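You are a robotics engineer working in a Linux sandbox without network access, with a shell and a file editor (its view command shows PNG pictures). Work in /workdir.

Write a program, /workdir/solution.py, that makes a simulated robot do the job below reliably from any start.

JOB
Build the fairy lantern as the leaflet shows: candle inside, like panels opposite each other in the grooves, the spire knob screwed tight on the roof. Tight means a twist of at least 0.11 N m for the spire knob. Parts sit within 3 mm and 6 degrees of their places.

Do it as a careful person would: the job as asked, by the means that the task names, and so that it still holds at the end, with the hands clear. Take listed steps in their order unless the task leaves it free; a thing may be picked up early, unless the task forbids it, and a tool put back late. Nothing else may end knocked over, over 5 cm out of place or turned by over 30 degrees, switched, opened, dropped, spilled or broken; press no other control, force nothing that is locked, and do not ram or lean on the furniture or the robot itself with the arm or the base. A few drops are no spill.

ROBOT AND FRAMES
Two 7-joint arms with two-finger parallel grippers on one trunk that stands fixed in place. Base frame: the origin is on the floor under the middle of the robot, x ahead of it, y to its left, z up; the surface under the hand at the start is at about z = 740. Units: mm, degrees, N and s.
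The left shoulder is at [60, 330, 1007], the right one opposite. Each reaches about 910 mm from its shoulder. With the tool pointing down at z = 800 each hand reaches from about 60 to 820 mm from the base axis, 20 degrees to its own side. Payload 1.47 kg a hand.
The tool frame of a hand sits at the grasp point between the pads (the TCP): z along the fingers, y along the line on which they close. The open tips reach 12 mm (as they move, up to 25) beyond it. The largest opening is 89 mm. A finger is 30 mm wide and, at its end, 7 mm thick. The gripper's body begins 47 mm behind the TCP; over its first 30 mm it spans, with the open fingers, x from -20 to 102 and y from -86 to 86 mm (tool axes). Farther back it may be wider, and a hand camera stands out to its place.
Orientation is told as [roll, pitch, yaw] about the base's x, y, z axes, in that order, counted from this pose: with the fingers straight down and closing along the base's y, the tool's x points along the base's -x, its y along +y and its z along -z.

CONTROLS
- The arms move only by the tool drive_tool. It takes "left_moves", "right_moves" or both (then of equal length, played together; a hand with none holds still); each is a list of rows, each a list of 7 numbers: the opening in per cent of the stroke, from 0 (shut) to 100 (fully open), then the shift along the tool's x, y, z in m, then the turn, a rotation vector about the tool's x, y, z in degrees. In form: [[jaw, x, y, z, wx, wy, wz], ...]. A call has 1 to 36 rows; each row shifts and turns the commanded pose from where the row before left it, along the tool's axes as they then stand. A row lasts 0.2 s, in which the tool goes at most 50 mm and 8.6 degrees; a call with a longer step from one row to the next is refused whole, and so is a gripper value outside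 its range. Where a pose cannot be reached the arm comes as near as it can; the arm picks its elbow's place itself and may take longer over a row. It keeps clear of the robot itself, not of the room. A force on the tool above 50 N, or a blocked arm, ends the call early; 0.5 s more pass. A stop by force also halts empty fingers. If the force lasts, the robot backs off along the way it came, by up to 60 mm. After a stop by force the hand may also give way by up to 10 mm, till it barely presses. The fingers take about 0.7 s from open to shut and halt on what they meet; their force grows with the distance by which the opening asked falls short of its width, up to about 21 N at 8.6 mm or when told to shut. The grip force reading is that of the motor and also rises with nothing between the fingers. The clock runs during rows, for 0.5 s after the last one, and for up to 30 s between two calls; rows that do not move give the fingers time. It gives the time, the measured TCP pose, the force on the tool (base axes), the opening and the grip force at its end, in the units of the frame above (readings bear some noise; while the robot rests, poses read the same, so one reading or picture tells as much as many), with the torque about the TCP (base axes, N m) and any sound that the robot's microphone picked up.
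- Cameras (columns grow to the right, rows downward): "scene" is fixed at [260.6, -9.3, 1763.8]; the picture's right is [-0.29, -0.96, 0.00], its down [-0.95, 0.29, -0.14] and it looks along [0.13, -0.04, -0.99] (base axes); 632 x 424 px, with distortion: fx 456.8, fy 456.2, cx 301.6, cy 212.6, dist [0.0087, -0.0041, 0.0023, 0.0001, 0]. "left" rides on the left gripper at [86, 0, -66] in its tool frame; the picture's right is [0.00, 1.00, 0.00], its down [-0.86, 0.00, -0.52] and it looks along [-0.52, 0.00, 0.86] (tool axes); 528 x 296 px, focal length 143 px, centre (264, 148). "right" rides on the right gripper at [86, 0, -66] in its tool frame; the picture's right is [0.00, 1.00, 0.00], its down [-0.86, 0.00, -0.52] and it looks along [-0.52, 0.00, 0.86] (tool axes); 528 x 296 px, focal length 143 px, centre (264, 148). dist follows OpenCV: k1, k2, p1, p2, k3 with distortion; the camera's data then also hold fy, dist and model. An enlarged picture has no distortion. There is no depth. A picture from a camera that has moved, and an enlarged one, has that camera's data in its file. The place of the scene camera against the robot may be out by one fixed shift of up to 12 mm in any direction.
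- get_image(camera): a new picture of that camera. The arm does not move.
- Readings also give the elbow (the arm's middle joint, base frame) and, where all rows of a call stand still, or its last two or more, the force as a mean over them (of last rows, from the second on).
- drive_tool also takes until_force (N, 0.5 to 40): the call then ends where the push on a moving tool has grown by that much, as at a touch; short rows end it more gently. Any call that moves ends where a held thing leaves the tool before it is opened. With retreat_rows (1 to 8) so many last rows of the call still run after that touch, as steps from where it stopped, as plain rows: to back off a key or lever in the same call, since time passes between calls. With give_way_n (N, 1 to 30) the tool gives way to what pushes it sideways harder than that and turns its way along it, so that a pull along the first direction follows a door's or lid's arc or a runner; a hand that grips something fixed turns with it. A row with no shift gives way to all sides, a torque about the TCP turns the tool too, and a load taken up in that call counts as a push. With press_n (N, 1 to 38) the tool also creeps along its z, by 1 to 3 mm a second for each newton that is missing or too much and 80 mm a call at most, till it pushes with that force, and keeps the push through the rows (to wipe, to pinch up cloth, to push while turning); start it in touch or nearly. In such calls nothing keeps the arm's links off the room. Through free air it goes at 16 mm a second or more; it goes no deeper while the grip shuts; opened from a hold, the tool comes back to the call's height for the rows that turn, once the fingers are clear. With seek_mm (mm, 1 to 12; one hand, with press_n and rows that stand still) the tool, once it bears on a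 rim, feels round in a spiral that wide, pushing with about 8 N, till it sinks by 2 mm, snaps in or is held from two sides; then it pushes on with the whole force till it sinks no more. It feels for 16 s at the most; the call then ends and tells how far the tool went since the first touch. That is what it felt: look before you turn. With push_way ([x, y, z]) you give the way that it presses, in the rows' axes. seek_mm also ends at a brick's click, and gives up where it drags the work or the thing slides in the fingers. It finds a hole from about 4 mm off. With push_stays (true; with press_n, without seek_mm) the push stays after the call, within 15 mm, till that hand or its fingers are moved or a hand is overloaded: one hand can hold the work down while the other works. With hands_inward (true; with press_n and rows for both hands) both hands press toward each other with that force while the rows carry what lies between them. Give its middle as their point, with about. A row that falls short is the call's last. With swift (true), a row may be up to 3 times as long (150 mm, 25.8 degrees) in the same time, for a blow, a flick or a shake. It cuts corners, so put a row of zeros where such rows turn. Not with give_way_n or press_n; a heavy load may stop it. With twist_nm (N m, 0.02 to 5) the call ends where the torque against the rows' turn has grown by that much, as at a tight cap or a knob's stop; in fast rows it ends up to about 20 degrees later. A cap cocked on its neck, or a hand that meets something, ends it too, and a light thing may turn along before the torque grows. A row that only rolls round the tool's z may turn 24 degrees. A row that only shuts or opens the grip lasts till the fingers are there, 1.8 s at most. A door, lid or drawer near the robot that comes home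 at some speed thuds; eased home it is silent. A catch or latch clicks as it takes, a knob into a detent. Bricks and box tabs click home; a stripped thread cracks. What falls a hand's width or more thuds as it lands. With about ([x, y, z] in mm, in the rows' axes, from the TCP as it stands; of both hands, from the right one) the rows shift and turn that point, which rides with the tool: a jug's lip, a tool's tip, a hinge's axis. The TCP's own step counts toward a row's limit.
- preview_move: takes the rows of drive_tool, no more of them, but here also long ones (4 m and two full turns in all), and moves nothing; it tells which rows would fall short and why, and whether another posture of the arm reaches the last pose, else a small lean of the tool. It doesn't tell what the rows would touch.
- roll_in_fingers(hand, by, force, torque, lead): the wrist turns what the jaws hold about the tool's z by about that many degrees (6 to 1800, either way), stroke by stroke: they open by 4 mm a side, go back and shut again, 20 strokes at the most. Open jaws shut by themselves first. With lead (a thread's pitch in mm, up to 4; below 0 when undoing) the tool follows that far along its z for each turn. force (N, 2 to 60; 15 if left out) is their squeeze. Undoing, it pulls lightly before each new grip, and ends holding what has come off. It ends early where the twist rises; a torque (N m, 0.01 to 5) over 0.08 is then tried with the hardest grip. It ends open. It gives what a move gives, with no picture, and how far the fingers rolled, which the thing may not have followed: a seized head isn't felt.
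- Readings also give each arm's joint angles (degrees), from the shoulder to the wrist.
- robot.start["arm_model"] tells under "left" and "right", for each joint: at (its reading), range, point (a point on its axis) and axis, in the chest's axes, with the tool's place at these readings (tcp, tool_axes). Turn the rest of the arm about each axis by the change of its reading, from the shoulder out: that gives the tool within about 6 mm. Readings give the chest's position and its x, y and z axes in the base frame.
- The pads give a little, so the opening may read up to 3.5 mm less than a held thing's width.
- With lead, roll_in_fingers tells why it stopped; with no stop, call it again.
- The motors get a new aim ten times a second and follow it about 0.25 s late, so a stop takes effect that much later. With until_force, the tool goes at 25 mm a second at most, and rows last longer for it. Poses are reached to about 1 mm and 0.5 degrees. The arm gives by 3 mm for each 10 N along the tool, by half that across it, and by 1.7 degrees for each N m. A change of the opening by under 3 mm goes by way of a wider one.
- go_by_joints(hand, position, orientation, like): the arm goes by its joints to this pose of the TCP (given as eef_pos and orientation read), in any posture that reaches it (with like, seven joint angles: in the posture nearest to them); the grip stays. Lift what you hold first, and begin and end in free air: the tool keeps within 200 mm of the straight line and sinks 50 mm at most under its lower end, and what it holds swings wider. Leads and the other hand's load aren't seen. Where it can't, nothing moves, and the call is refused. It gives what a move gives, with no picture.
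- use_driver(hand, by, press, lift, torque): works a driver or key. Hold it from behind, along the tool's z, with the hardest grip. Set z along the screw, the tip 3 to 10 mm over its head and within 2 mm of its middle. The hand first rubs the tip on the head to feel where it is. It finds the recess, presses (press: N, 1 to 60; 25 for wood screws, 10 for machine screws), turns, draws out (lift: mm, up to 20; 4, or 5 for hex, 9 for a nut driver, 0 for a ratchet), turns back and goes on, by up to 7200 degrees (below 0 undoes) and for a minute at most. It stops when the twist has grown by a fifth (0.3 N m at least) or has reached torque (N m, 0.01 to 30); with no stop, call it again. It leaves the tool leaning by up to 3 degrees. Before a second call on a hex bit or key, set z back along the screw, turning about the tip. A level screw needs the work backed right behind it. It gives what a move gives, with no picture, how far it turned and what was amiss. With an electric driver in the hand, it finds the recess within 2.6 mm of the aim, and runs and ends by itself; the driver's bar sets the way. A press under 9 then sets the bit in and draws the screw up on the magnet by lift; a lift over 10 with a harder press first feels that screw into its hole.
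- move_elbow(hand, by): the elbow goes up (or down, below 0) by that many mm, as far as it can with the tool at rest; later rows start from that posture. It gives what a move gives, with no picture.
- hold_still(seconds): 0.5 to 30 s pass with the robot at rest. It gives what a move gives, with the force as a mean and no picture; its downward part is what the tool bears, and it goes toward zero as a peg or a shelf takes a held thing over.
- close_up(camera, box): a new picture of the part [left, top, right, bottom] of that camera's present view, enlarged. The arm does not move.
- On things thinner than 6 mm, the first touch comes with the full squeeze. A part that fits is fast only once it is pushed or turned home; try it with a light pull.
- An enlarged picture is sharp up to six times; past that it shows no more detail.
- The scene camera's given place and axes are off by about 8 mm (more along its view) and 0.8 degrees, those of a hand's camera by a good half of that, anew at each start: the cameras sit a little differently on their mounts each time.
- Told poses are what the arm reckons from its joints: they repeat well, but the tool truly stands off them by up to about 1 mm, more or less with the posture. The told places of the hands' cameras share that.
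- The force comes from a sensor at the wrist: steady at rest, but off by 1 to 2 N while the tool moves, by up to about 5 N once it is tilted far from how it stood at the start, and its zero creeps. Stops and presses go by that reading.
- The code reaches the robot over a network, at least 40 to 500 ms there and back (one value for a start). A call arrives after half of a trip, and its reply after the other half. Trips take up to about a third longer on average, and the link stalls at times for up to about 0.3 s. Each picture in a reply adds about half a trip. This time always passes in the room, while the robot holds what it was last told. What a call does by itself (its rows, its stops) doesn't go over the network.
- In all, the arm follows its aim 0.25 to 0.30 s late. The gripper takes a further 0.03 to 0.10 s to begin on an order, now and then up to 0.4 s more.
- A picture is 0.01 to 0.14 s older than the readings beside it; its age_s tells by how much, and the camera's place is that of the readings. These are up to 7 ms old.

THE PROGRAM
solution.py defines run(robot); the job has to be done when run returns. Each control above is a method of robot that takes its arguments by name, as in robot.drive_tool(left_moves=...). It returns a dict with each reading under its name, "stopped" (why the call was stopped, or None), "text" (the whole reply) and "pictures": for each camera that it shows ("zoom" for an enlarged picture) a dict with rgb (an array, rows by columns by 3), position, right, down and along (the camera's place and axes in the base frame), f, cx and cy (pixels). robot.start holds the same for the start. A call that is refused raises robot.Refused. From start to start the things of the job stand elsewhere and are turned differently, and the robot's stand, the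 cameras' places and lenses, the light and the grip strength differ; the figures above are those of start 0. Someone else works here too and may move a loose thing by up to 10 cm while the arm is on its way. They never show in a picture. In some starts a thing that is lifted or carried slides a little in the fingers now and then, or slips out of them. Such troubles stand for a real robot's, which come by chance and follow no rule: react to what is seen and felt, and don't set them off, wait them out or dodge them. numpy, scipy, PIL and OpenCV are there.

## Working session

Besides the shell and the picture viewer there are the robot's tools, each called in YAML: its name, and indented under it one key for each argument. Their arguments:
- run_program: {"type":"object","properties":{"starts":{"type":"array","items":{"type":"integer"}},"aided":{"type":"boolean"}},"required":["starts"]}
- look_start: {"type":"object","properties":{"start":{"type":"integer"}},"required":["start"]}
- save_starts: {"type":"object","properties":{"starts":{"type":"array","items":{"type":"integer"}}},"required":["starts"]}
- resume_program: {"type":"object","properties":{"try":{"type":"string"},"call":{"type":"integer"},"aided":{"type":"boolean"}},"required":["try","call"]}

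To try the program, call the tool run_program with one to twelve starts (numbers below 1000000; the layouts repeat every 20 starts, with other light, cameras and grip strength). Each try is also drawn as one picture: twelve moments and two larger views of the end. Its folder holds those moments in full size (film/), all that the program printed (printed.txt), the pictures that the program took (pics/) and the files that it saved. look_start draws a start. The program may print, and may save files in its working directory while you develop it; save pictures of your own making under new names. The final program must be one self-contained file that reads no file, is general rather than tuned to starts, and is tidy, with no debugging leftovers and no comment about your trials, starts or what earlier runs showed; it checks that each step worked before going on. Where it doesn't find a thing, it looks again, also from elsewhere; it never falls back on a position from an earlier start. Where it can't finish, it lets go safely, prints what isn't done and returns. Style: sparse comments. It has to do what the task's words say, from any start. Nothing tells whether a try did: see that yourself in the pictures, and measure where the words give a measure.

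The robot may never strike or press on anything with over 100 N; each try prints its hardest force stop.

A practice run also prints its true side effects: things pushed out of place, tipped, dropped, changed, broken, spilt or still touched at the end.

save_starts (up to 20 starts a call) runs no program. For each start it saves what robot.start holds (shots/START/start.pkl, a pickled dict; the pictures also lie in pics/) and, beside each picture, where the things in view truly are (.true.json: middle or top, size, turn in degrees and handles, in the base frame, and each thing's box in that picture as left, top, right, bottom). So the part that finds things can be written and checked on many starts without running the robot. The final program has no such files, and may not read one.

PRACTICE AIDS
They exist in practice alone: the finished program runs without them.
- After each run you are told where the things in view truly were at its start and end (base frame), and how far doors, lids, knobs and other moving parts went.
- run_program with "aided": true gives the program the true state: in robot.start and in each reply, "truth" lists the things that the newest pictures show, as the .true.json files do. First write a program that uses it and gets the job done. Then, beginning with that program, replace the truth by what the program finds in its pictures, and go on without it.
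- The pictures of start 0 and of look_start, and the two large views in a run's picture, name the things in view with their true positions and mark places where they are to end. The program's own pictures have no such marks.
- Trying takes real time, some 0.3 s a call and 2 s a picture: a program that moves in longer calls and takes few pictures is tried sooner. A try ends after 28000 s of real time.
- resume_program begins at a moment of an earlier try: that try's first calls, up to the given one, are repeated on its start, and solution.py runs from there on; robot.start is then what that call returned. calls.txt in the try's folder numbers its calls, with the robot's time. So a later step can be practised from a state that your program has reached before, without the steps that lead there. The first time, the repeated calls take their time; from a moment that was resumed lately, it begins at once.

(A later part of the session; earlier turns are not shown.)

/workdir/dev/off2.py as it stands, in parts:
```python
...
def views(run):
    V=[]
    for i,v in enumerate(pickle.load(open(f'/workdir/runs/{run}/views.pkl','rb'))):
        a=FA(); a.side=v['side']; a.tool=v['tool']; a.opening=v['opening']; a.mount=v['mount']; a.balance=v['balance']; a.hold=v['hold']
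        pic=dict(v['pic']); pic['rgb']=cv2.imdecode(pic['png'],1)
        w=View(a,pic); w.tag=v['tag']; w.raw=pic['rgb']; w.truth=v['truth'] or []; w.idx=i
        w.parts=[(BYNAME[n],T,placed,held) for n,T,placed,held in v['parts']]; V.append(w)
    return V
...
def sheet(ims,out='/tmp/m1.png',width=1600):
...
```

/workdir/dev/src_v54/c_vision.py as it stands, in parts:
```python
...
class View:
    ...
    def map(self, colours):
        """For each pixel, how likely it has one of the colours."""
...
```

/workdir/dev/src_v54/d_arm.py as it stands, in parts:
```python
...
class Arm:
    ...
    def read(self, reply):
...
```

run_program:
  starts: [1400,1401,1404,1405,1407,1410,1411,1417,1418,1426,1428,1435]

```text
start 1400: the program ran to its end; ended at 875 s after 387 calls; force stops 0; side effects: none; picture: runs/054_start1400/film.png
truly, at the start (base frame, mm): electric candle middle [289.0, -199.0, 777.0], turned -52.0 degrees; grooved post middle [330.0, 145.0, 813.0], turned -90.0 degrees; grooved post middle [400.0, 145.0, 813.0], turned -90.0 degrees; grooved post middle [470.0, 145.0, 813.0], turned -90.0 degrees; grooved post middle [540.0, 145.0, 813.0], turned -90.0 degrees; moon panel middle [327.0, 247.0, 803.0], turned -90.0 degrees; star panel middle [397.0, 247.0, 803.0], turned -90.0 degrees; moon panel middle [537.0, 247.0, 803.0], turned -90.0 degrees; star panel middle [467.0, 247.0, 803.0], turned -90.0 degrees; lantern roof middle [531.0, -205.0, 785.0], turned 75.0 degrees; spire knob middle [475.0, -333.0, 770.0], turned -38.0 degrees; lantern base middle [445.0, -15.0, 761.0], turned -90.0 degrees; lantern project board middle [435.0, -15.0, 754.0], turned -90.0 degrees
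truly, at the end (base frame, mm): electric candle middle [445.0, -13.0, 791.0], turned -83.0 degrees; grooved post middle [487.0, -58.0, 821.0], turned 88.0 degrees; grooved post middle [401.0, -57.0, 821.0], turned 0.0 degrees; grooved post middle [403.0, 29.0, 821.0], turned -92.0 degrees; grooved post middle [489.0, 28.0, 821.0], turned -91.0 degrees; moon panel middle [402.0, -13.0, 820.0], turned -92.0 degrees; star panel middle [444.0, -57.0, 820.0], turned -1.0 degrees; moon panel middle [488.0, -16.0, 820.0], turned 88.0 degrees; star panel middle [446.0, 29.0, 820.0], turned -2.0 degrees; lantern roof middle [445.0, -14.0, 905.0], turned -2.0 degrees; spire knob middle [445.0, -14.0, 950.0], turned 60.0 degrees; green t-shirt middle [616.0, -524.0, 775.0], its own corners (two of the hem, then the upper outer ends) [[572.0, -524.0, 745.0], [615.0, -540.0, 745.0], [664.0, -604.0, 745.0], [605.0, -418.0, 747.0]], the middle of its top edge [666.0, -499.0, 745.0], 20% lying open; shirt basket middle [620.0, -520.0, 765.0], turned -90.0 degrees; purple t-shirt middle [625.0, 494.0, 775.0], its own corners (two of the hem, then the upper outer ends) [[668.0, 494.0, 745.0], [625.0, 510.0, 745.0], [576.0, 574.0, 745.0], [635.0, 388.0, 747.0]], the middle of its top edge [574.0, 470.0, 745.0], 20% lying open; shirt basket middle [620.0, 490.0, 765.0], turned -90.0 degrees
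The lantern is built.
t 875 calls 387 cpu 98

start 1401: the program ran to its end; ended at 919 s after 408 calls; force stops 0; side effects: none; picture: runs/054_start1401/film.png
truly, at the start (base frame, mm): electric candle middle [387.0, -58.0, 777.0], turned 41.0 degrees; grooved post middle [430.0, 245.0, 813.0], turned -90.0 degrees; grooved post middle [500.0, 245.0, 813.0], turned -90.0 degrees; grooved post middle [570.0, 245.0, 813.0], turned -90.0 degrees; grooved post middle [640.0, 245.0, 813.0], turned -90.0 degrees; moon panel middle [427.0, 347.0, 803.0], turned -90.0 degrees; star panel middle [497.0, 347.0, 803.0], turned -90.0 degrees; moon panel middle [637.0, 347.0, 803.0], turned -90.0 degrees; star panel middle [567.0, 347.0, 803.0], turned -90.0 degrees; lantern roof middle [634.0, -69.0, 785.0], turned 89.0 degrees; spire knob middle [358.0, 110.0, 759.0], turned -145.0 degrees; lantern base middle [545.0, 85.0, 761.0], turned -90.0 degrees; lantern project board middle [535.0, 85.0, 754.0], turned -90.0 degrees; purple t-shirt middle [725.0, 594.0, 775.0], its own corners (two of the hem, then the upper outer ends) [[768.0, 594.0, 745.0], [725.0, 610.0, 745.0], [676.0, 674.0, 745.0], [736.0, 488.0, 747.0]], the middle of its top edge [675.0, 569.0, 745.0], 20% lying open; lantern leaflet middle [831.0, 1.0, 873.0], turned -90.0 degrees; shirt basket middle [720.0, 590.0, 765.0], turned -90.0 degrees
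truly, at the end (base frame, mm): electric candle middle [545.0, 86.0, 791.0], turned -79.0 degrees; grooved post middle [588.0, 128.0, 821.0], turned -91.0 degrees; grooved post middle [588.0, 41.0, 821.0], turned 90.0 degrees; grooved post middle [503.0, 128.0, 821.0], turned -90.0 degrees; grooved post middle [502.0, 42.0, 821.0], turned -1.0 degrees; moon panel middle [502.0, 86.0, 820.0], turned -91.0 degrees; star panel middle [544.0, 42.0, 820.0], turned -1.0 degrees; moon panel middle [588.0, 84.0, 820.0], turned 89.0 degrees; star panel middle [546.0, 129.0, 820.0], turned -1.0 degrees; lantern roof middle [545.0, 85.0, 905.0], turned -2.0 degrees; spire knob middle [545.0, 85.0, 950.0], turned -136.0 degrees; green t-shirt middle [715.0, -424.0, 775.0], its own corners (two of the hem, then the upper outer ends) [[672.0, -424.0, 745.0], [715.0, -440.0, 745.0], [764.0, -504.0, 745.0], [704.0, -318.0, 747.0]], the middle of its top edge [765.0, -399.0, 745.0], 20% lying open; shirt basket middle [720.0, -420.0, 765.0], turned -90.0 degrees; purple t-shirt middle [725.0, 594.0, 775.0], its own corners (two of the hem, then the upper outer ends) [[768.0, 594.0, 745.0], [725.0, 610.0, 745.0], [676.0, 674.0, 745.0], [736.0, 488.0, 747.0]], the middle of its top edge [675.0, 569.0, 745.0], 20% lying open; shirt basket middle [720.0, 590.0, 765.0], turned -90.0 degrees
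Trying again: a roof was not gripped well.
The lantern is built.
t 919 calls 408 cpu 137

start 1404: the program ran to its end; ended at 820 s after 395 calls; force stops 0; side effects: none; picture: runs/054_start1404/film.png
truly, at the start (base frame, mm): electric candle middle [246.0, 47.0, 766.0], turned 179.0 degrees; grooved post middle [330.0, 195.0, 813.0], turned -90.0 degrees; grooved post middle [400.0, 195.0, 813.0], turned -90.0 degrees; grooved post middle [470.0, 195.0, 813.0], turned -90.0 degrees; grooved post middle [540.0, 195.0, 813.0], turned -90.0 degrees; moon panel middle [327.0, 297.0, 803.0], turned -90.0 degrees; star panel middle [397.0, 297.0, 803.0], turned -90.0 degrees; moon panel middle [537.0, 297.0, 803.0], turned -90.0 degrees; star panel middle [467.0, 297.0, 803.0], turned -90.0 degrees; lantern roof middle [537.0, -210.0, 785.0], turned 46.0 degrees; spire knob middle [418.0, -98.0, 770.0], turned -9.0 degrees; lantern base middle [445.0, 35.0, 761.0], turned -90.0 degrees; lantern project board middle [435.0, 35.0, 754.0], turned -90.0 degrees; lantern leaflet middle [776.0, -42.0, 873.0], turned -85.0 degrees
truly, at the end (base frame, mm): electric candle middle [445.0, 35.0, 791.0], turned 178.0 degrees; grooved post middle [489.0, 78.0, 821.0], turned -90.0 degrees; grooved post middle [488.0, -8.0, 821.0], turned 89.0 degrees; grooved post middle [403.0, 79.0, 821.0], turned 0.0 degrees; grooved post middle [402.0, -7.0, 821.0], turned -1.0 degrees; moon panel middle [489.0, 34.0, 820.0], turned -91.0 degrees; star panel middle [446.0, 79.0, 820.0], turned -1.0 degrees; moon panel middle [402.0, 36.0, 820.0], turned -91.0 degrees; star panel middle [444.0, -8.0, 820.0], turned -1.0 degrees; lantern roof middle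 [445.0, 35.0, 905.0], turned -92.0 degrees; spire knob middle [445.0, 35.0, 950.0], turned -88.0 degrees; green t-shirt middle [616.0, -474.0, 775.0], its own corners (two of the hem, then the upper outer ends) [[572.0, -474.0, 745.0], [615.0, -490.0, 745.0], [664.0, -554.0, 745.0], [605.0, -368.0, 747.0]], the middle of its top edge [666.0, -449.0, 745.0], 20% lying open; shirt basket middle [620.0, -470.0, 765.0], turned -90.0 degrees; purple t-shirt middle [625.0, 544.0, 775.0], its own corners (two of the hem, then the upper outer ends) [[668.0, 544.0, 745.0], [625.0, 560.0, 745.0], [576.0, 624.0, 745.0], [635.0, 438.0, 747.0]], the middle of its top edge [574.0, 520.0, 745.0], 20% lying open; shirt basket middle [620.0, 540.0, 765.0], turned -90.0 degrees
The lantern is built.
t 820 calls 395 cpu 97

start 1405: the program ran to its end; ended at 881 s after 402 calls; force stops 0; side effects: none; picture: runs/054_start1405/film.png
truly, at the start (base frame, mm): electric candle middle [676.0, -198.0, 777.0], turned 93.0 degrees; grooved post middle [430.0, 95.0, 813.0], turned -90.0 degrees; grooved post middle [500.0, 95.0, 813.0], turned -90.0 degrees; grooved post middle [570.0, 95.0, 813.0], turned -90.0 degrees; grooved post middle [640.0, 95.0, 813.0], turned -90.0 degrees; moon panel middle [427.0, 197.0, 803.0], turned -90.0 degrees; star panel middle [497.0, 197.0, 803.0], turned -90.0 degrees; moon panel middle [637.0, 197.0, 803.0], turned -90.0 degrees; star panel middle [567.0, 197.0, 803.0], turned -90.0 degrees; lantern roof middle [407.0, -359.0, 785.0], turned 86.0 degrees; spire knob middle [414.0, -117.0, 770.0], turned 80.0 degrees; lantern base middle [545.0, -65.0, 761.0], turned -90.0 degrees; lantern project board middle [535.0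, -65.0, 754.0], turned -90.0 degrees
truly, at the end (base frame, mm): electric candle middle [546.0, -64.0, 791.0], turned -57.0 degrees; grooved post middle [503.0, -21.0, 821.0], turned 0.0 degrees; grooved post middle [589.0, -22.0, 821.0], turned -92.0 degrees; grooved post middle [502.0, -107.0, 821.0], turned -2.0 degrees; grooved post middle [588.0, -108.0, 821.0], turned 90.0 degrees; moon panel middle [588.0, -66.0, 820.0], turned -91.0 degrees; star panel middle [546.0, -22.0, 820.0], turned -1.0 degrees; moon panel middle [502.0, -64.0, 820.0], turned -91.0 degrees; star panel middle [545.0, -108.0, 820.0], turned -1.0 degrees; lantern roof middle [545.0, -65.0, 905.0], turned -92.0 degrees; spire knob middle [545.0, -65.0, 950.0], turned 9.0 degrees; green t-shirt middle [716.0, -574.0, 775.0], its own corners (two of the hem, then the upper outer ends) [[672.0, -574.0, 745.0], [715.0, -590.0, 745.0], [764.0, -654.0, 745.0], [705.0, -468.0, 747.0]], the middle of its top edge [766.0, -549.0, 745.0], 20% lying open; shirt basket middle [720.0, -570.0, 765.0], turned -90.0 degrees
The lantern is built.
t 881 calls 402 cpu 95

start 1407: the program ran to its end; ended at 1033 s after 468 calls; force stops 0; side effects: none; picture: runs/054_start1407/film.png
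truly, at the start (base frame, mm): electric candle middle [394.0, -226.0, 777.0], turned -172.0 degrees; grooved post middle [330.0, 95.0, 813.0], turned -90.0 degrees; grooved post middle [400.0, 95.0, 813.0], turned -90.0 degrees; grooved post middle [470.0, 95.0, 813.0], turned -90.0 degrees; grooved post middle [540.0, 95.0, 813.0], turned -90.0 degrees; moon panel middle [327.0, 197.0, 803.0], turned -90.0 degrees; star panel middle [397.0, 197.0, 803.0], turned -90.0 degrees; moon panel middle [537.0, 197.0, 803.0], turned -90.0 degrees; star panel middle [467.0, 197.0, 803.0], turned -90.0 degrees; lantern roof middle [393.0, -366.0, 785.0], turned -54.0 degrees; spire knob middle [244.0, -227.0, 759.0], turned -175.0 degrees; lantern base middle [445.0, -65.0, 761.0], turned -90.0 degrees; lantern project board middle [435.0, -65.0, 754.0], turned -90.0 degrees; lantern leaflet middle [769.0, -85.0, 873.0], turned -91.0 degrees; purple t-shirt middle [625.0, 444.0, 775.0], its own corners (two of the hem, then the upper outer ends) [[668.0, 444.0, 745.0], [625.0, 460.0, 745.0], [576.0, 524.0, 745.0], [636.0, 338.0, 747.0]], the middle of its top edge [574.0, 420.0, 745.0], 20% lying open; shirt basket middle [620.0, 440.0, 765.0], turned -90.0 degrees
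truly, at the end (base frame, mm): electric candle middle [445.0, -66.0, 791.0], turned 7.0 degrees; grooved post middle [403.0, -22.0, 821.0], turned -91.0 degrees; grooved post middle [402.0, -108.0, 821.0], turned 0.0 degrees; grooved post middle [489.0, -22.0, 821.0], turned -91.0 degrees; grooved post middle [488.0, -108.0, 821.0], turned 179.0 degrees; moon panel middle [402.0, -64.0, 820.0], turned -92.0 degrees; star panel middle [446.0, -22.0, 820.0], turned -1.0 degrees; moon panel middle [488.0, -66.0, 820.0], turned -91.0 degrees; star panel middle [444.0, -108.0, 820.0], turned -1.0 degrees; lantern roof middle [445.0, -65.0, 905.0], turned 179.0 degrees; spire knob middle [445.0, -65.0, 950.0], turned -22.0 degrees; green t-shirt middle [616.0, -574.0, 775.0], its own corners (two of the hem, then the upper outer ends) [[572.0, -574.0, 745.0], [615.0, -590.0, 745.0], [664.0, -654.0, 745.0], [605.0, -468.0, 747.0]], the middle of its top edge [666.0, -549.0, 745.0], 20% lying open; shirt basket middle [620.0, -570.0, 765.0], turned -90.0 degrees; purple t-shirt middle [625.0, 444.0, 775.0], its own corners (two of the hem, then the upper outer ends) [[668.0, 444.0, 745.0], [625.0, 460.0, 745.0], [576.0, 524.0, 745.0], [636.0, 338.0, 747.0]], the middle of its top edge [574.0, 420.0, 745.0], 20% lying open; shirt basket middle [620.0, 440.0, 765.0], turned -90.0 degrees
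Trying again: a candle is not where it was.
Trying again: a roof is nowhere to be seen.
The lantern is built.
t 1033 calls 468 cpu 154

start 1410: the program ran to its end; ended at 907 s after 421 calls; force stops 0; side effects: none; picture: runs/054_start1410/film.png
truly, at the start (base frame, mm): electric candle middle [291.0, 67.0, 777.0], turned -149.0 degrees; grooved post middle [280.0, 195.0, 813.0], turned -90.0 degrees; grooved post middle [350.0, 195.0, 813.0], turned -90.0 degrees; grooved post middle [420.0, 195.0, 813.0], turned -90.0 degrees; grooved post middle [490.0, 195.0, 813.0], turned -90.0 degrees; moon panel middle [277.0, 297.0, 803.0], turned -90.0 degrees; star panel middle [347.0, 297.0, 803.0], turned -90.0 degrees; moon panel middle [487.0, 297.0, 803.0], turned -90.0 degrees; star panel middle [417.0, 297.0, 803.0], turned -90.0 degrees; lantern roof middle [460.0, -215.0, 785.0], turned -164.0 degrees; spire knob middle [293.0, -275.0, 770.0], turned -54.0 degrees; lantern base middle [395.0, 35.0, 761.0], turned -90.0 degrees; lantern project board middle [385.0, 35.0, 754.0], turned -90.0 degrees; lantern leaflet middle [724.0, 17.0, 873.0], turned -81.0 degrees; purple t-shirt middle [575.0, 544.0, 775.0], its own corners (two of the hem, then the upper outer ends) [[618.0, 544.0, 745.0], [575.0, 560.0, 745.0], [526.0, 624.0, 745.0], [585.0, 438.0, 747.0]], the middle of its top edge [524.0, 520.0, 745.0], 20% lying open; shirt basket middle [570.0, 540.0, 765.0], turned -90.0 degrees
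truly, at the end (base frame, mm): electric candle middle [395.0, 35.0, 791.0], turned 151.0 degrees; grooved post middle [352.0, 78.0, 821.0], turned -92.0 degrees; grooved post middle [351.0, -7.0, 821.0], turned 0.0 degrees; grooved post middle [438.0, 78.0, 821.0], turned -90.0 degrees; grooved post middle [437.0, -8.0, 821.0], turned 89.0 degrees; moon panel middle [352.0, 36.0, 820.0], turned -91.0 degrees; star panel middle [394.0, -8.0, 820.0], turned -1.0 degrees; moon panel middle [438.0, 34.0, 820.0], turned 89.0 degrees; star panel middle [396.0, 78.0, 820.0], turned -1.0 degrees; lantern roof middle [395.0, 35.0, 905.0], turned 88.0 degrees; spire knob middle [395.0, 35.0, 950.0], turned 82.0 degrees; green t-shirt middle [566.0, -474.0, 775.0], its own corners (two of the hem, then the upper outer ends) [[522.0, -474.0, 745.0], [565.0, -490.0, 745.0], [614.0, -554.0, 745.0], [555.0, -368.0, 747.0]], the middle of its top edge [616.0, -449.0, 745.0], 20% lying open; shirt basket middle [570.0, -470.0, 765.0], turned -90.0 degrees; purple t-shirt middle [575.0, 544.0, 775.0], its own corners (two of the hem, then the upper outer ends) [[618.0, 544.0, 745.0], [575.0, 560.0, 745.0], [526.0, 624.0, 745.0], [585.0, 438.0, 747.0]], the middle of its top edge [524.0, 520.0, 745.0], 20% lying open; shirt basket middle [570.0, 540.0, 765.0], turned -90.0 degrees; folded teal t-shirt middle [830.0, -429.0, 771.0], turned -89.0 degrees
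Trying again: a roof was not gripped well.
The lantern is built.
t 907 calls 421 cpu 123

start 1411: the program ran to its end; ended at 806 s after 394 calls; force stops 0; side effects: none; picture: runs/054_start1411/film.png
truly, at the start (base frame, mm): electric candle middle [553.0, -150.0, 777.0], turned 96.0 degrees; grooved post middle [330.0, 45.0, 813.0], turned -90.0 degrees; grooved post middle [400.0, 45.0, 813.0], turned -90.0 degrees; grooved post middle [470.0, 45.0, 813.0], turned -90.0 degrees; grooved post middle [540.0, 45.0, 813.0], turned -90.0 degrees; moon panel middle [327.0, 147.0, 803.0], turned -90.0 degrees; star panel middle [397.0, 147.0, 803.0], turned -90.0 degrees; moon panel middle [537.0, 147.0, 803.0], turned -90.0 degrees; star panel middle [467.0, 147.0, 803.0], turned -90.0 degrees; lantern roof middle [345.0, -422.0, 785.0], turned -97.0 degrees; spire knob middle [320.0, -152.0, 770.0], turned 178.0 degrees; lantern base middle [445.0, -115.0, 761.0], turned -90.0 degrees; lantern project board middle [435.0, -115.0, 754.0], turned -90.0 degrees; purple t-shirt middle [625.0, 394.0, 775.0], its own corners (two of the hem, then the upper outer ends) [[668.0, 394.0, 745.0], [625.0, 410.0, 745.0], [576.0, 474.0, 745.0], [636.0, 288.0, 747.0]], the middle of its top edge [574.0, 370.0, 745.0], 20% lying open; shirt basket middle [620.0, 390.0, 765.0], turned -90.0 degrees; lantern leaflet middle [755.0, -179.0, 873.0], turned -89.0 degrees
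truly, at the end (base frame, mm): electric candle middle [445.0, -116.0, 791.0], turned 156.0 degrees; grooved post middle [402.0, -72.0, 821.0], turned -92.0 degrees; grooved post middle [401.0, -158.0, 821.0], turned -1.0 degrees; grooved post middle [489.0, -73.0, 821.0], turned -92.0 degrees; grooved post middle [488.0, -159.0, 821.0], turned 179.0 degrees; moon panel middle [488.0, -116.0, 820.0], turned -91.0 degrees; star panel middle [446.0, -72.0, 820.0], turned -1.0 degrees; moon panel middle [402.0, -114.0, 820.0], turned -92.0 degrees; star panel middle [444.0, -158.0, 820.0], turned -1.0 degrees; lantern roof middle [444.0, -116.0, 905.0], turned 179.0 degrees; spire knob middle [444.0, -116.0, 950.0], turned 98.0 degrees; green t-shirt middle [616.0, -624.0, 775.0], its own corners (two of the hem, then the upper outer ends) [[572.0, -624.0, 745.0], [615.0, -640.0, 745.0], [664.0, -704.0, 745.0], [605.0, -518.0, 747.0]], the middle of its top edge [666.0, -599.0, 745.0], 20% lying open; shirt basket middle [620.0, -620.0, 765.0], turned -90.0 degrees; purple t-shirt middle [625.0, 394.0, 775.0], its own corners (two of the hem, then the upper outer ends) [[668.0, 394.0, 745.0], [625.0, 410.0, 745.0], [576.0, 474.0, 745.0], [636.0, 288.0, 747.0]], the middle of its top edge [574.0, 370.0, 745.0], 20% lying open
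The lantern is built.
t 806 calls 394 cpu 96

start 1417: the program ran to its end; ended at 779 s after 377 calls; force stops 0; side effects: none; picture: runs/054_start1417/film.png
truly, at the start (base frame, mm): electric candle middle [501.0, -67.0, 777.0], turned 91.0 degrees; grooved post middle [330.0, 195.0, 813.0], turned -90.0 degrees; grooved post middle [400.0, 195.0, 813.0], turned -90.0 degrees; grooved post middle [470.0, 195.0, 813.0], turned -90.0 degrees; grooved post middle [540.0, 195.0, 813.0], turned -90.0 degrees; moon panel middle [327.0, 297.0, 803.0], turned -90.0 degrees; star panel middle [397.0, 297.0, 803.0], turned -90.0 degrees; moon panel middle [537.0, 297.0, 803.0], turned -90.0 degrees; star panel middle [467.0, 297.0, 803.0], turned -90.0 degrees; lantern roof middle [454.0, -170.0, 785.0], turned -80.0 degrees; spire knob middle [352.0, -92.0, 770.0], turned -147.0 degrees; lantern base middle [445.0, 35.0, 761.0], turned -90.0 degrees; lantern project board middle [435.0, 35.0, 754.0], turned -90.0 degrees; purple t-shirt middle [625.0, 544.0, 775.0], its own corners (two of the hem, then the upper outer ends) [[668.0, 544.0, 745.0], [625.0, 560.0, 745.0], [576.0, 624.0, 745.0], [635.0, 438.0, 747.0]], the middle of its top edge [574.0, 520.0, 745.0], 20% lying open; shirt basket middle [620.0, 540.0, 765.0], turned -90.0 degrees; lantern leaflet middle [729.0, 86.0, 873.0], turned -90.0 degrees
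truly, at the end (base frame, mm): electric candle middle [445.0, 35.0, 791.0], turned 1.0 degrees; grooved post middle [403.0, 79.0, 821.0], turned -91.0 degrees; grooved post middle [402.0, -7.0, 821.0], turned -2.0 degrees; grooved post middle [488.0, -8.0, 821.0], turned 89.0 degrees; grooved post middle [489.0, 78.0, 821.0], turned -92.0 degrees; moon panel middle [489.0, 35.0, 820.0], turned 90.0 degrees; star panel middle [444.0, -7.0, 820.0], turned -1.0 degrees; moon panel middle [402.0, 37.0, 820.0], turned -91.0 degrees; star panel middle [446.0, 79.0, 820.0], turned -1.0 degrees; lantern roof middle [445.0, 36.0, 905.0], turned 178.0 degrees; spire knob middle [445.0, 36.0, 950.0], turned -75.0 degrees; green t-shirt middle [616.0, -474.0, 775.0], its own corners (two of the hem, then the upper outer ends) [[572.0, -474.0, 745.0], [615.0, -490.0, 745.0], [664.0, -554.0, 745.0], [605.0, -368.0, 747.0]], the middle of its top edge [666.0, -449.0, 745.0], 20% lying open; shirt basket middle [620.0, -470.0, 765.0], turned -90.0 degrees; purple t-shirt middle [625.0, 544.0, 775.0], its own corners (two of the hem, then the upper outer ends) [[668.0, 544.0, 745.0], [625.0, 560.0, 745.0], [576.0, 624.0, 745.0], [635.0, 438.0, 747.0]], the middle of its top edge [574.0, 520.0, 745.0], 20% lying open; shirt basket middle [620.0, 540.0, 765.0], turned -90.0 degrees
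The lantern is built.
t 779 calls 377 cpu 96

start 1418: the program ran to its end; ended at 998 s after 456 calls; force stops 0; side effects: none; picture: runs/054_start1418/film.png
truly, at the start (base frame, mm): electric candle middle [388.0, 34.0, 777.0], turned -39.0 degrees; grooved post middle [430.0, 145.0, 813.0], turned -90.0 degrees; grooved post middle [500.0, 145.0, 813.0], turned -90.0 degrees; grooved post middle [570.0, 145.0, 813.0], turned -90.0 degrees; grooved post middle [640.0, 145.0, 813.0], turned -90.0 degrees; moon panel middle [427.0, 247.0, 803.0], turned -90.0 degrees; star panel middle [497.0, 247.0, 803.0], turned -90.0 degrees; moon panel middle [637.0, 247.0, 803.0], turned -90.0 degrees; star panel middle [567.0, 247.0, 803.0], turned -90.0 degrees; lantern roof middle [474.0, -182.0, 785.0], turned 30.0 degrees; spire knob middle [436.0, -298.0, 770.0], turned -106.0 degrees; lantern base middle [545.0, -15.0, 761.0], turned -90.0 degrees; lantern project board middle [535.0, -15.0, 754.0], turned -90.0 degrees
truly, at the end (base frame, mm): electric candle middle [545.0, -16.0, 791.0], turned -129.0 degrees; grooved post middle [503.0, 28.0, 821.0], turned -91.0 degrees; grooved post middle [589.0, 27.0, 821.0], turned -91.0 degrees; grooved post middle [588.0, -59.0, 821.0], turned 179.0 degrees; grooved post middle [502.0, -58.0, 821.0], turned 179.0 degrees; moon panel middle [588.0, -17.0, 820.0], turned -91.0 degrees; star panel middle [546.0, 28.0, 820.0], turned -1.0 degrees; moon panel middle [502.0, -15.0, 820.0], turned 88.0 degrees; star panel middle [544.0, -59.0, 820.0], turned -1.0 degrees; lantern roof middle [545.0, -15.0, 905.0], turned -92.0 degrees; spire knob middle [545.0, -15.0, 950.0], turned 16.0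 degrees; green t-shirt middle [715.0, -524.0, 775.0], its own corners (two of the hem, then the upper outer ends) [[672.0, -524.0, 745.0], [715.0, -540.0, 745.0], [764.0, -604.0, 745.0], [704.0, -418.0, 747.0]], the middle of its top edge [765.0, -499.0, 745.0], 20% lying open; shirt basket middle [720.0, -520.0, 765.0], turned -90.0 degrees; purple t-shirt middle [725.0, 494.0, 775.0], its own corners (two of the hem, then the upper outer ends) [[768.0, 494.0, 745.0], [725.0, 510.0, 745.0], [676.0, 574.0, 745.0], [736.0, 388.0, 747.0]], the middle of its top edge [675.0, 469.0, 745.0], 20% lying open
Trying again: a post slipped out of the fingers.
Trying again: a post lay where no hand could take it.
The lantern is built.
t 998 calls 456 cpu 182

start 1426: the program ran to its end; ended at 951 s after 459 calls; force stops 0; side effects: none; picture: runs/054_start1426/film.png
truly, at the start (base frame, mm): electric candle middle [172.0, 216.0, 758.0], turned 83.0 degrees; grooved post middle [280.0, 245.0, 813.0], turned -90.0 degrees; grooved post middle [350.0, 245.0, 813.0], turned -90.0 degrees; grooved post middle [420.0, 245.0, 813.0], turned -90.0 degrees; grooved post middle [490.0, 245.0, 813.0], turned -90.0 degrees; moon panel middle [277.0, 347.0, 803.0], turned -90.0 degrees; star panel middle [347.0, 347.0, 803.0], turned -90.0 degrees; moon panel middle [487.0, 347.0, 803.0], turned -90.0 degrees; star panel middle [417.0, 347.0, 803.0], turned -90.0 degrees; lantern roof middle [471.0, -150.0, 785.0], turned 126.0 degrees; spire knob middle [206.0, 141.0, 762.0], turned -121.0 degrees; green t-shirt middle [565.0, -424.0, 775.0], its own corners (two of the hem, then the upper outer ends) [[522.0, -424.0, 745.0], [565.0, -440.0, 745.0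], [614.0, -504.0, 745.0], [554.0, -318.0, 747.0]], the middle of its top edge [615.0, -399.0, 745.0], 20% lying open; shirt basket middle [570.0, -420.0, 765.0], turned -90.0 degrees; folded teal t-shirt middle [830.0, -380.0, 771.0], turned -89.0 degrees; folded teal t-shirt middle [840.0, -376.0, 750.0], turned -91.0 degrees; lantern leaflet middle [700.0, 10.0, 873.0], turned -82.0 degrees
truly, at the end (base frame, mm): electric candle middle [396.0, 84.0, 791.0], turned 85.0 degrees; grooved post middle [353.0, 129.0, 821.0], turned -91.0 degrees; grooved post middle [352.0, 43.0, 821.0], turned -1.0 degrees; grooved post middle [438.0, 41.0, 821.0], turned 89.0 degrees; grooved post middle [439.0, 127.0, 821.0], turned -91.0 degrees; moon panel middle [438.0, 84.0, 820.0], turned -92.0 degrees; star panel middle [394.0, 42.0, 820.0], turned -2.0 degrees; moon panel middle [352.0, 86.0, 820.0], turned -92.0 degrees; star panel middle [397.0, 128.0, 820.0], turned -1.0 degrees; lantern roof middle [395.0, 85.0, 905.0], turned 88.0 degrees; spire knob middle [395.0, 85.0, 950.0], turned -23.0 degrees; green t-shirt middle [565.0, -424.0, 775.0], its own corners (two of the hem, then the upper outer ends) [[522.0, -424.0, 745.0], [565.0, -440.0, 745.0], [614.0, -504.0, 745.0], [554.0, -318.0, 747.0]], the middle of its top edge [615.0, -399.0, 745.0], 20% lying open; purple t-shirt middle [575.0, 594.0, 775.0], its own corners (two of the hem, then the upper outer ends) [[618.0, 594.0, 745.0], [575.0, 610.0, 745.0], [526.0, 674.0, 745.0], [586.0, 488.0, 747.0]], the middle of its top edge [525.0, 569.0, 745.0], 20% lying open; shirt basket middle [570.0, -420.0, 765.0], turned -90.0 degrees; shirt basket middle [570.0, 590.0, 765.0], turned -90.0 degrees; folded teal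 t-shirt middle [830.0, -380.0, 771.0], turned -89.0 degrees
Trying again: the right arm does not reach its goal.
Trying again: the right arm does not reach its goal.
Trying again: the right arm does not reach its goal.
The lantern is built.
t 951 calls 459 cpu 118

start 1428: the program ran to its end; ended at 868 s after 382 calls; force stops 0; side effects: none; picture: runs/054_start1428/film.png
truly, at the start (base frame, mm): electric candle middle [558.0, 73.0, 777.0], turned 99.0 degrees; grooved post middle [330.0, 195.0, 813.0], turned -90.0 degrees; grooved post middle [400.0, 195.0, 813.0], turned -90.0 degrees; grooved post middle [470.0, 195.0, 813.0], turned -90.0 degrees; grooved post middle [540.0, 195.0, 813.0], turned -90.0 degrees; moon panel middle [327.0, 297.0, 803.0], turned -90.0 degrees; star panel middle [397.0, 297.0, 803.0], turned -90.0 degrees; moon panel middle [537.0, 297.0, 803.0], turned -90.0 degrees; star panel middle [467.0, 297.0, 803.0], turned -90.0 degrees; lantern roof middle [348.0, -236.0, 785.0], turned 152.0 degrees; spire knob middle [576.0, -51.0, 770.0], turned 96.0 degrees; lantern base middle [445.0, 35.0, 761.0], turned -90.0 degrees; lantern project board middle [435.0, 35.0, 754.0], turned -90.0 degrees; lantern leaflet middle [714.0, -61.0, 873.0], turned -88.0 degrees; purple t-shirt middle [625.0, 544.0, 775.0], its own corners (two of the hem, then the upper outer ends) [[668.0, 544.0, 745.0], [625.0, 560.0, 745.0], [576.0, 624.0, 745.0], [635.0, 438.0, 747.0]], the middle of its top edge [574.0, 520.0, 745.0], 20% lying open; shirt basket middle [620.0, 540.0, 765.0], turned -90.0 degrees
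truly, at the end (base frame, mm): electric candle middle [445.0, 34.0, 791.0], turned 129.0 degrees; grooved post middle [403.0, 78.0, 821.0], turned -1.0 degrees; grooved post middle [489.0, 77.0, 821.0], turned -91.0 degrees; grooved post middle [402.0, -8.0, 821.0], turned -1.0 degrees; grooved post middle [488.0, -9.0, 821.0], turned 89.0 degrees; moon panel middle [489.0, 34.0, 820.0], turned -91.0 degrees; star panel middle [447.0, 78.0, 820.0], turned -1.0 degrees; moon panel middle [403.0, 36.0, 820.0], turned 89.0 degrees; star panel middle [444.0, -9.0, 820.0], turned -1.0 degrees; lantern roof middle [446.0, 35.0, 905.0], turned -2.0 degrees; spire knob middle [446.0, 35.0, 950.0], turned -4.0 degrees; green t-shirt middle [616.0, -474.0, 775.0], its own corners (two of the hem, then the upper outer ends) [[572.0, -474.0, 745.0], [615.0, -490.0, 745.0], [664.0, -554.0, 745.0], [605.0, -368.0, 747.0]], the middle of its top edge [666.0, -449.0, 745.0], 20% lying open; shirt basket middle [620.0, -470.0, 765.0], turned -90.0 degrees; purple t-shirt middle [625.0, 544.0, 775.0], its own corners (two of the hem, then the upper outer ends) [[668.0, 544.0, 745.0], [625.0, 560.0, 745.0], [576.0, 624.0, 745.0], [635.0, 438.0, 747.0]], the middle of its top edge [574.0, 520.0, 745.0], 20% lying open; shirt basket middle [620.0, 540.0, 765.0], turned -90.0 degrees
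The lantern is built.
t 868 calls 382 cpu 98

start 1435: the program ran to its end; ended at 900 s after 405 calls; force stops 0; side effects: none; picture: runs/054_start1435/film.png
truly, at the start (base frame, mm): electric candle middle [250.0, 37.0, 771.0], turned -63.0 degrees; grooved post middle [330.0, 145.0, 813.0], turned -90.0 degrees; grooved post middle [400.0, 145.0, 813.0], turned -90.0 degrees; grooved post middle [470.0, 145.0, 813.0], turned -90.0 degrees; grooved post middle [540.0, 145.0, 813.0], turned -90.0 degrees; moon panel middle [327.0, 247.0, 803.0], turned -90.0 degrees; star panel middle [397.0, 247.0, 803.0], turned -90.0 degrees; moon panel middle [537.0, 247.0, 803.0], turned -90.0 degrees; star panel middle [467.0, 247.0, 803.0], turned -90.0 degrees; lantern roof middle [552.0, -167.0, 785.0], turned 89.0 degrees; spire knob middle [463.0, -269.0, 770.0], turned 156.0 degrees; lantern base middle [445.0, -15.0, 761.0], turned -90.0 degrees; lantern project board middle [435.0, -15.0, 754.0], turned -90.0 degrees; lantern leaflet middle [752.0, 30.0, 873.0], turned -83.0 degrees; purple t-shirt middle [625.0, 494.0, 775.0], its own corners (two of the hem, then the upper outer ends) [[668.0, 494.0, 745.0], [625.0, 510.0, 745.0], [576.0, 574.0, 745.0], [635.0, 388.0, 747.0]], the middle of its top edge [574.0, 470.0, 745.0], 20% lying open; shirt basket middle [620.0, 490.0, 765.0], turned -90.0 degrees
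truly, at the end (base frame, mm): electric candle middle [446.0, -15.0, 791.0], turned -146.0 degrees; grooved post middle [402.0, -57.0, 821.0], turned -1.0 degrees; grooved post middle [488.0, -58.0, 821.0], turned 90.0 degrees; grooved post middle [489.0, 28.0, 821.0], turned -92.0 degrees; grooved post middle [403.0, 29.0, 821.0], turned 90.0 degrees; moon panel middle [488.0, -15.0, 820.0], turned 89.0 degrees; star panel middle [446.0, 28.0, 820.0], turned -1.0 degrees; moon panel middle [402.0, -13.0, 820.0], turned -91.0 degrees; star panel middle [444.0, -58.0, 820.0], turned -2.0 degrees; lantern roof middle [445.0, -14.0, 905.0], turned -92.0 degrees; spire knob middle [445.0, -14.0, 950.0], turned -106.0 degrees; green t-shirt middle [616.0, -524.0, 775.0], its own corners (two of the hem, then the upper outer ends) [[572.0, -524.0, 745.0], [615.0, -540.0, 745.0], [664.0, -604.0, 745.0], [605.0, -418.0, 747.0]], the middle of its top edge [666.0, -499.0, 745.0], 20% lying open; shirt basket middle [620.0, -520.0, 765.0], turned -90.0 degrees; purple t-shirt middle [625.0, 494.0, 775.0], its own corners (two of the hem, then the upper outer ends) [[668.0, 494.0, 745.0], [625.0, 510.0, 745.0], [576.0, 574.0, 745.0], [635.0, 388.0, 747.0]], the middle of its top edge [574.0, 470.0, 745.0], 20% lying open; shirt basket middle [620.0, 490.0, 765.0], turned -90.0 degrees
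Trying again: a post slipped out of the fingers.
The lantern is built.
t 900 calls 405 cpu 130
```

```bash
cd /workdir; for r in 1401 1410; do echo == $r; grep -n "TROUBLE" -B7 -A9 runs/054_start$r/log.txt | cut -c1-190; done; echo == 1407; grep -n "TROUBLE\|take_stock\|find_again" -A1 runs/054_start1407/log.txt | cut -c1-170; sed -n '/take_stock/,+12p' runs/054_start1407/log.txt | head -14 | cut -c1-120; echo == 1426;  grep -n "TROUBLE" -B4 runs/054_start1426/log.txt | cut -c1-220
```

```text
== 1401
149-[267   527]    fit star panel views [77, 78] sc 0.67 [75 53] seen 358 moved [-1.  -0.   0.1  0.   0.8  0.1] [546.8  41.7 821.6] lean 0.7 yaw 90.2 
150-[267   527]    fit star panel views [77, 78] sc 0.67 [78 48] seen 353 moved [-1.3 -0.3  2.4  0.1  0.9  0.1] [547.   41.4 823.9] lean 0.9 yaw 90.2 
151-[267   527] inspect ok 
152-[267   527] plan roof cost 9.4 left at [634.9 -68.7 783.8] pitch 0 w 30 -> [  0.   0. 120.] 
153-[274   544]    fit roof views [79, 80] sc 0.87 [88 87] seen 934 moved [ 0.5  0.5  1.6  0.6 -0.   0.2] [635.4 -68.1 785.3] lean 0.3 yaw -1.1 
154-[274   544] plan roof cost 9.7 left at [635.4 -68.1 785.3] pitch 0 w 30 -> [  0.   0. 120.] 
155-[276   554]    fit roof views [79, 80, 81] sc 0.86 [84 87 88] seen 1406 moved [-0.1 -0.2  0.5 -0.2  0.  -0.1] [635.3 -68.3 785.8] lean 0.2 yaw -1.1 
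156:[281   563] TROUBLE in seize : a roof was not gripped well
157-[282   564] MISSED [634.9 -68.4 981.4] yaw -91 left tcp [634.3 -67.8 941.6] yaw -91 tip [0. 0.] w 20.0 F [-0.4  0.  -0.3] Mz -0.01 J [ 40  65 -28  22  26  95 118]
158-[292   586] find_again [559.1 -86.4 785.3] lean 0.1 yaw -6.8  cpu 41.4
159-[298   629]    fit base views [85, 86] sc 0.77 [79 76] seen 2904 moved [-1.3 -0.5  0.3 -0.   0.  -0. ] [545.3  84.7 761.4] lean 0.0 yaw 0.1 
160-[298   629] look_over ok 
161-[298   629] plan roof cost 8.5 right at [559.1 -86.4 785.3] pitch 15 w 30 -> [  0.   0. 120.] 
162-[303   640]    fit roof views [87, 88] sc 0.86 [86 87] seen 945 moved [ 0.1 -0.4 -0.6  0.1 -0.1  0.1] [559.1 -86.7 784.7] lean 0.1 yaw -6.7 
163-[303   640] plan roof cost 8.5 right at [559.1 -86.7 784.7] pitch 15 w 30 -> [  0.   0. 120.] 
164-[305   645]    fit roof views [87, 88, 89] sc 0.87 [86 86 90] seen 1374 moved [ 0.   0.2  0.4  0.   0.  -0. ] [559.2 -86.6 785. ] lean 0.1 yaw -6.7 
165-[308   651] seize right tcp [559.1 -90.4 818.4] yaw -97 tip [15.  -1.8] w 29.9 F [0.3 0.1 3.2] Mz -0.05 J [ 23  23  -1 115  23  37 -79] 
== 1410
148-[285   554]    fit star panel views [78, 79] sc 0.67 [73 68] seen 284 moved [-0.5  0.   0.  -0.  -0.1  0. ] [394.4  -7.7 820.8] lean 0.1 yaw 90.0 
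149-[285   554]    fit star panel views [78, 79] sc 0.68 [72 69] seen 286 moved [-0.6 -0.   0.9 -0.1 -0.1  0. ] [394.4  -7.8 821.6] lean 0.1 yaw 90.0 
150-[285   554] inspect ok 
151-[285   554] plan roof cost 3.8 right at [ 460.1 -215.   784.7] pitch 0 w 30 -> [  0.   0. 120.] 
152-[293   571]    fit roof views [80, 81] sc 0.86 [89 86] seen 1052 moved [-0.1  0.3  0.   0.1  0.   0.1] [ 459.9 -214.7  784.8] lean 0.1 yaw 16.4 
153-[293   571] plan roof cost 2.8 right at [ 459.9 -214.7  784.8] pitch 0 w 30 -> [  0.   0. 120.] 
154-[295   575]    fit roof views [80, 81, 82] sc 0.87 [89 86 89] seen 1524 moved [ 0.1 -0.   0.  -0.   0.  -0. ] [ 459.9 -214.7  784.8] lean 0.0 yaw 16.3 
155:[300   584] TROUBLE in seize : a roof was not gripped well
156-[307   595] find_again [ 432.1 -123.4  784.6] lean 0.2 yaw 19.6  cpu 27.0
157-[312   630]    fit base views [86, 87] sc 0.78 [78 79] seen 3327 moved [ 0.3 -0.2 -0.1  0.  -0.   0.1] [394.7  35.1 760.8] lean 0.0 yaw 0.0 
158-[312   630] look_over ok 
159-[312   630] plan roof cost 9.5 left at [ 432.1 -123.4  784.6] pitch 0 w 30 -> [  0.   0. 120.] 
160-[319   646]    fit roof views [88, 89] sc 0.85 [85 87] seen 944 moved [-0.4 -0.1  0.7  0.2 -0.2  0.1] [ 431.8 -123.7  785.3] lean 0.2 yaw 19.7 
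161-[319   646] plan roof cost 8.5 left at [ 431.8 -123.7  785.3] pitch 0 w 30 -> [  0.   0. 120.] 
162-[321   650]    fit roof views [88, 89, 90] sc 0.87 [86 87 89] seen 1388 moved [-0.1 -0.1 -0.2 -0.   0.  -0. ] [ 431.7 -123.7  785.1] lean 0.2 yaw 19.6 
163-[324   655] seize left tcp [ 431.9 -123.7  816.8] yaw -160 tip [0.1 0. ] w 30.0 F [ 0.3  1.  -0.5] Mz -0.01 J [42 32 10 98 -7 50 74] 
164-[327   662] track_load slid 0.1 [394.2  35.1 928.8] lean 0.1 yaw -90.0  
== 1407
14:[ 64   105] take_stock 
15-      base [444.9 -65.  760.9] lean 0
--
29:[ 73   155] TROUBLE in examine : a candle is not where it was
30:[ 99   225] find_again [ 394.3 -226.9  777.4] lean 1.6 yaw -0.3  cpu 42.9
31-[ 99   225] look_over ok 
--
155:[321   673] take_stock 
156-      base [445.  -64.9 761.1] lean 0
--
169:[343   714] take_stock 
170-      base [444.9 -65.9 761.3] lean 0
[ 64   105] take_stock 
      base [444.9 -65.  760.9] lean 0
      post [329.6  95.2 812.6] lean 0
      post [540.3  94.8 811.4] lean 0
      post [469.9  95.  812.2] lean 0
      post [399.7  95.1 812.1] lean 0
      moon panel [537.5 197.1 801.8] lean 3
      moon panel [326.4 197.1 803.7] lean 2
      star panel [467.5 197.4 802.2] lean 3
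      star panel [397.1 197.6 802.9] lean 3
      spire knob [ 243.3 -228.1  758.8] lean 1
      candle [ 657.3 -534.4  779.2] lean 30 cpu 33.6
[ 64   105] plan candle cost 112.2 right at [ 657.3 -534.4  779.2] pitch 30 w 37 -> [ 0.  0. 14.] cpu 3.8
[321   673] take_stock 
== 1426
171-[324   628]    fit spire knob views [89, 90] sc 0.80 [83 83] seen 271 moved [-0.6 -0.   0.4 -0.9  0.  -0. ] [205.9 140.6 762.9] lean 34.2 yaw -6.2 
172-[324   628] plan spire knob cost 51.2 right at [205.9 140.6 762.9] pitch 0 w 27 -> [  0.   0. 180.] 
173-[325   632] MISSED [162.8 134.5 827. ] yaw -172 right tcp [214.9 162.4 992.2] yaw -148 tip [  1.7 -11.7] w 46.8 F [0.  0.  0.1] Mz 0.0 J [ 57   5  20 109 -14  63  51]
174-[328   636] MISSED [162.8 134.5 827. ] yaw -172 right tcp [ 162.2  134.4 1031. ] yaw -172 tip [  4.8 -34. ] w 47.2 F [0.  0.4 0.4] Mz -0.02 J [ 86  -5   6 118 -37  68  98]
175:[328   636] TROUBLE in cross : the right arm does not reach its goal
--
179-[336   652]    fit spire knob views [93, 94] sc 0.81 [83 83] seen 271 moved [-0.5 -0.4  0.  -0.1  0.1  0. ] [206.3 141.1 763.2] lean 34.3 yaw -171.9 
180-[336   652] plan spire knob cost 57.4 right at [206.3 141.1 763.2] pitch 0 w 27 -> [  0.   0. 180.] 
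181-[339   658] MISSED [163.  134.8 827.2] yaw -172 right tcp [ 163.1  134.  1030.6] yaw -172 tip [  4.8 -34.1] w 47.2 F [ 0.1 -0.1 -0.2] Mz 0.01 J [ 90  -5   2 118 -37  68  98]
182-[340   658] MISSED [163.  134.8 827.2] yaw -172 right tcp [ 162.8  135.  1031. ] yaw -172 tip [  4.9 -34.1] w 47.2 F [ 0.1 -0.2  0.2] Mz 0.02 J [ 90  -5   2 118 -37  68  98]
183:[340   658] TROUBLE in cross : the right arm does not reach its goal
--
187-[348   675]    fit spire knob views [97, 98] sc 0.80 [82 83] seen 271 moved [ 0.6 -0.  -0.1  0.   0.1  0. ] [205.9 141.  762.8] lean 34.5 yaw -171.8 
188-[348   675] plan spire knob cost 81.8 right at [205.9 141.  762.8] pitch 0 w 27 -> [  0.   0. 180.] 
189-[351   681] MISSED [162.5 134.8 826.7] yaw -172 right tcp [ 162.   134.9 1030.8] yaw -172 tip [  5. -34.] w 47.2 F [-0.1 -0.2  0.3] Mz 0.02 J [ 89  -5   3 118 -37  68  99]
190-[352   682] MISSED [162.5 134.8 826.7] yaw -172 right tcp [ 162.   134.8 1030.9] yaw -172 tip [  5. -34.] w 47.2 F [-0.1 -0.1  0.3] Mz 0.01 J [ 89  -5   3 118 -37  68  99]
191:[352   682] TROUBLE in cross : the right arm does not reach its goal
```

```bash
cd /workdir; sed -n 1,13p runs/054_start1407/log.txt | cut -c1-200; sed -n 155,186p runs/054_start1407/log.txt | cut -c1-150 | grep -v "^      \(post\|moon\|star\)"; cat > /tmp/a.py <<'E'
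exec(open('/workdir/dev/off2.py').read())
V=views('054_start1407')
S=[v for v in V if v.tag=='survey']
print([v.idx for v in S])
ims=[]
for v in S[3:6]:
    v.arm.balance=V[-1].arm.balance if V[-1].arm.side==v.arm.side else [u for u in V if u.arm.side==v.arm.side][-1].arm.balance
    ims+= [v.raw, (np.dstack([v.map(('tile',)),v.map(('green',)),v.map(('cream','glare'))])*255).astype(np.uint8), (np.dstack([v.map(('wood',)),v.map(('brown',)),v.map(('grey',))])*255).astype(np.uint8)]
sheet(ims)
E
python3 /tmp/a.py
```

```text
[ 19    32]    fit base views [2, 4, 5] sc 0.53 [ 8 87 73] seen 1604 moved [-0.3  1.8  3.2  2.1  0.   0.4] [447.7 -62.2 764.2] lean 2.1 yaw 0.4 
[ 19    32]    fit base views [2, 4, 5] sc 0.26 [ 5 40 31] seen 1519 moved [-0.2 10.1  3.5 -1.  -0.8 -0.1] [447.8 -85.9 764.5] lean 1.2 yaw -0.1 
[ 19    32]    fit base views [3] sc 0.37 [39] seen 338 moved [ -4.  -10.2   0.3  -1.4   0.3  -0.9] [ 645.8 -570.8  761.3] lean 1.4 yaw 9.1 
[ 19    32]    fit base views [3] sc 0.26 [27] seen 351 moved [-5.4 -5.6 -1.1 -0.5  1.3 -3.5] [ 586.6 -565.6  759.9] lean 1.4 yaw -3.5 
[ 19    32]    fit base views [3] sc 0.19 [20] seen 498 moved [ 1.8  4.6 -0.4  0.1  0.4 -2.7] [ 588.3 -532.7  760.6] lean 0.4 yaw 67.3 
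[ 19    32]    fit base views [3] sc 0.24 [25] seen 566 moved [ 4.  -5.2 -0.9 -0.7 -0.9 -0.8] [ 606.6 -512.3  760.1] lean 1.2 yaw 49.2 
[ 19    32]    fit base views [2, 4, 5] sc 0.38 [28 45 44] seen 1696 moved [ -1.6 -15.1  11.   -1.    4.5   0.2] [446.4 -55.1 772. ] lean 4.6 yaw 0.1 
[ 40    68]    fit base views [6, 7, 8, 9, 10, 11, 12, 13] sc 0.84 [84 87 87 85 80 81 82 87] seen 5339 moved [-2.7 -3.9 -2.9 -0.  -0.  -0.3] [445.  -65.7 761.3] lean 0.0 yaw 0.1 
[ 40    68]    fit base views [6, 7, 8, 9, 10, 11, 12, 13] sc 0.84 [84 87 87 85 80 81 82 87] seen 5339 moved [ 0.   0.   0.1 -0.  -0.   0. ] [445.  -65.7 761.1] lean 0.1 yaw 0.1 
[ 40    68] calibrate right [ 0.4 -1.1 -0.8] [0.4 0.4 0.2] bal [0.9900000095367432, 1.0, 1.0099999904632568] 
[ 64   105]    fit base views [14, 15, 16, 17, 18, 19, 20, 21] sc 0.87 [87 88 88 88 82 86 87 88] seen 5538 moved [-0.1  0.7 -0.5 -0.   0.  -0.2] [444.9 -65.  760.5] lean 0.0 yaw -0.0 
[ 64   105]    fit base views [14, 15, 16, 17, 18, 19, 20, 21] sc 0.87 [87 87 88 88 82 85 87 88] seen 5538 moved [-0.   0.  -0.1 -0.   0.   0. ] [444.9 -65.  760.9] lean 0.0 yaw -0.0 
[ 64   105] calibrate left [-0.8  2.2  0.7] [-0.3 -0.4  0.2] bal [1.0099999904632568, 1.0, 0.9900000095367432] 
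[321   673] take_stock 
      base [445.  -64.9 761.1] lean 0
      spire knob [ 243.3 -228.1  758.8] lean 1
      candle [445.  -64.9 791.6] lean 0 
[326   682]    fit base views [97, 98] sc 0.75 [75 76] seen 3035 moved [-0.1 -1.   0.4  0.  -0.   0.3] [444.9 -65.9 761.3] lean 0.0 yaw 0.3 
[326   682] look_over ok 
[343   714] take_stock 
      base [444.9 -65.9 761.3] lean 0
      spire knob [ 243.3 -228.1  758.8] lean 1
      candle [444.9 -65.9 791.8] lean 0
      roof [ 392.4 -367.1  784.8] lean 0 
[343   714] plan roof cost 6.0 right at [ 392.4 -367.1  784.8] pitch 0 w 30 -> [  0.   0. 120.] 
[348   726]    fit roof views [105, 106] sc 0.79 [80 79] seen 946 moved [0.1 0.1 0.6 0.2 0.1 0.1] [ 392.4 -366.9  785.4] lean 0.2 yaw 36.2 
[348   726] plan roof cost 5.8 right at [ 392.4 -366.9  785.4] pitch 0 w 30 -> [  0.   0. 120.] 
[350   729]    fit roof views [105, 106, 107] sc 0.81 [79 79 86] seen 1418 moved [ 0.1  0.2 -0.   0.1 -0.   0. ] [ 392.4 -366.7  785.4] lean 0.1 yaw 3
[353   735] seize right tcp [ 392.6 -366.9  817.5] yaw -144 tip [ 0.1 -0.2] w 30.1 F [-0.9  0.1  1. ] Mz -0.03 J [ -5 -10  -2 156   0  34 -42] 
[0, 1, 2, 3, 4, 5, 27, 28, 29, 30, 31, 32, 91, 92, 93, 94, 95, 96, 99, 100, 101, 102, 103, 104]
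```

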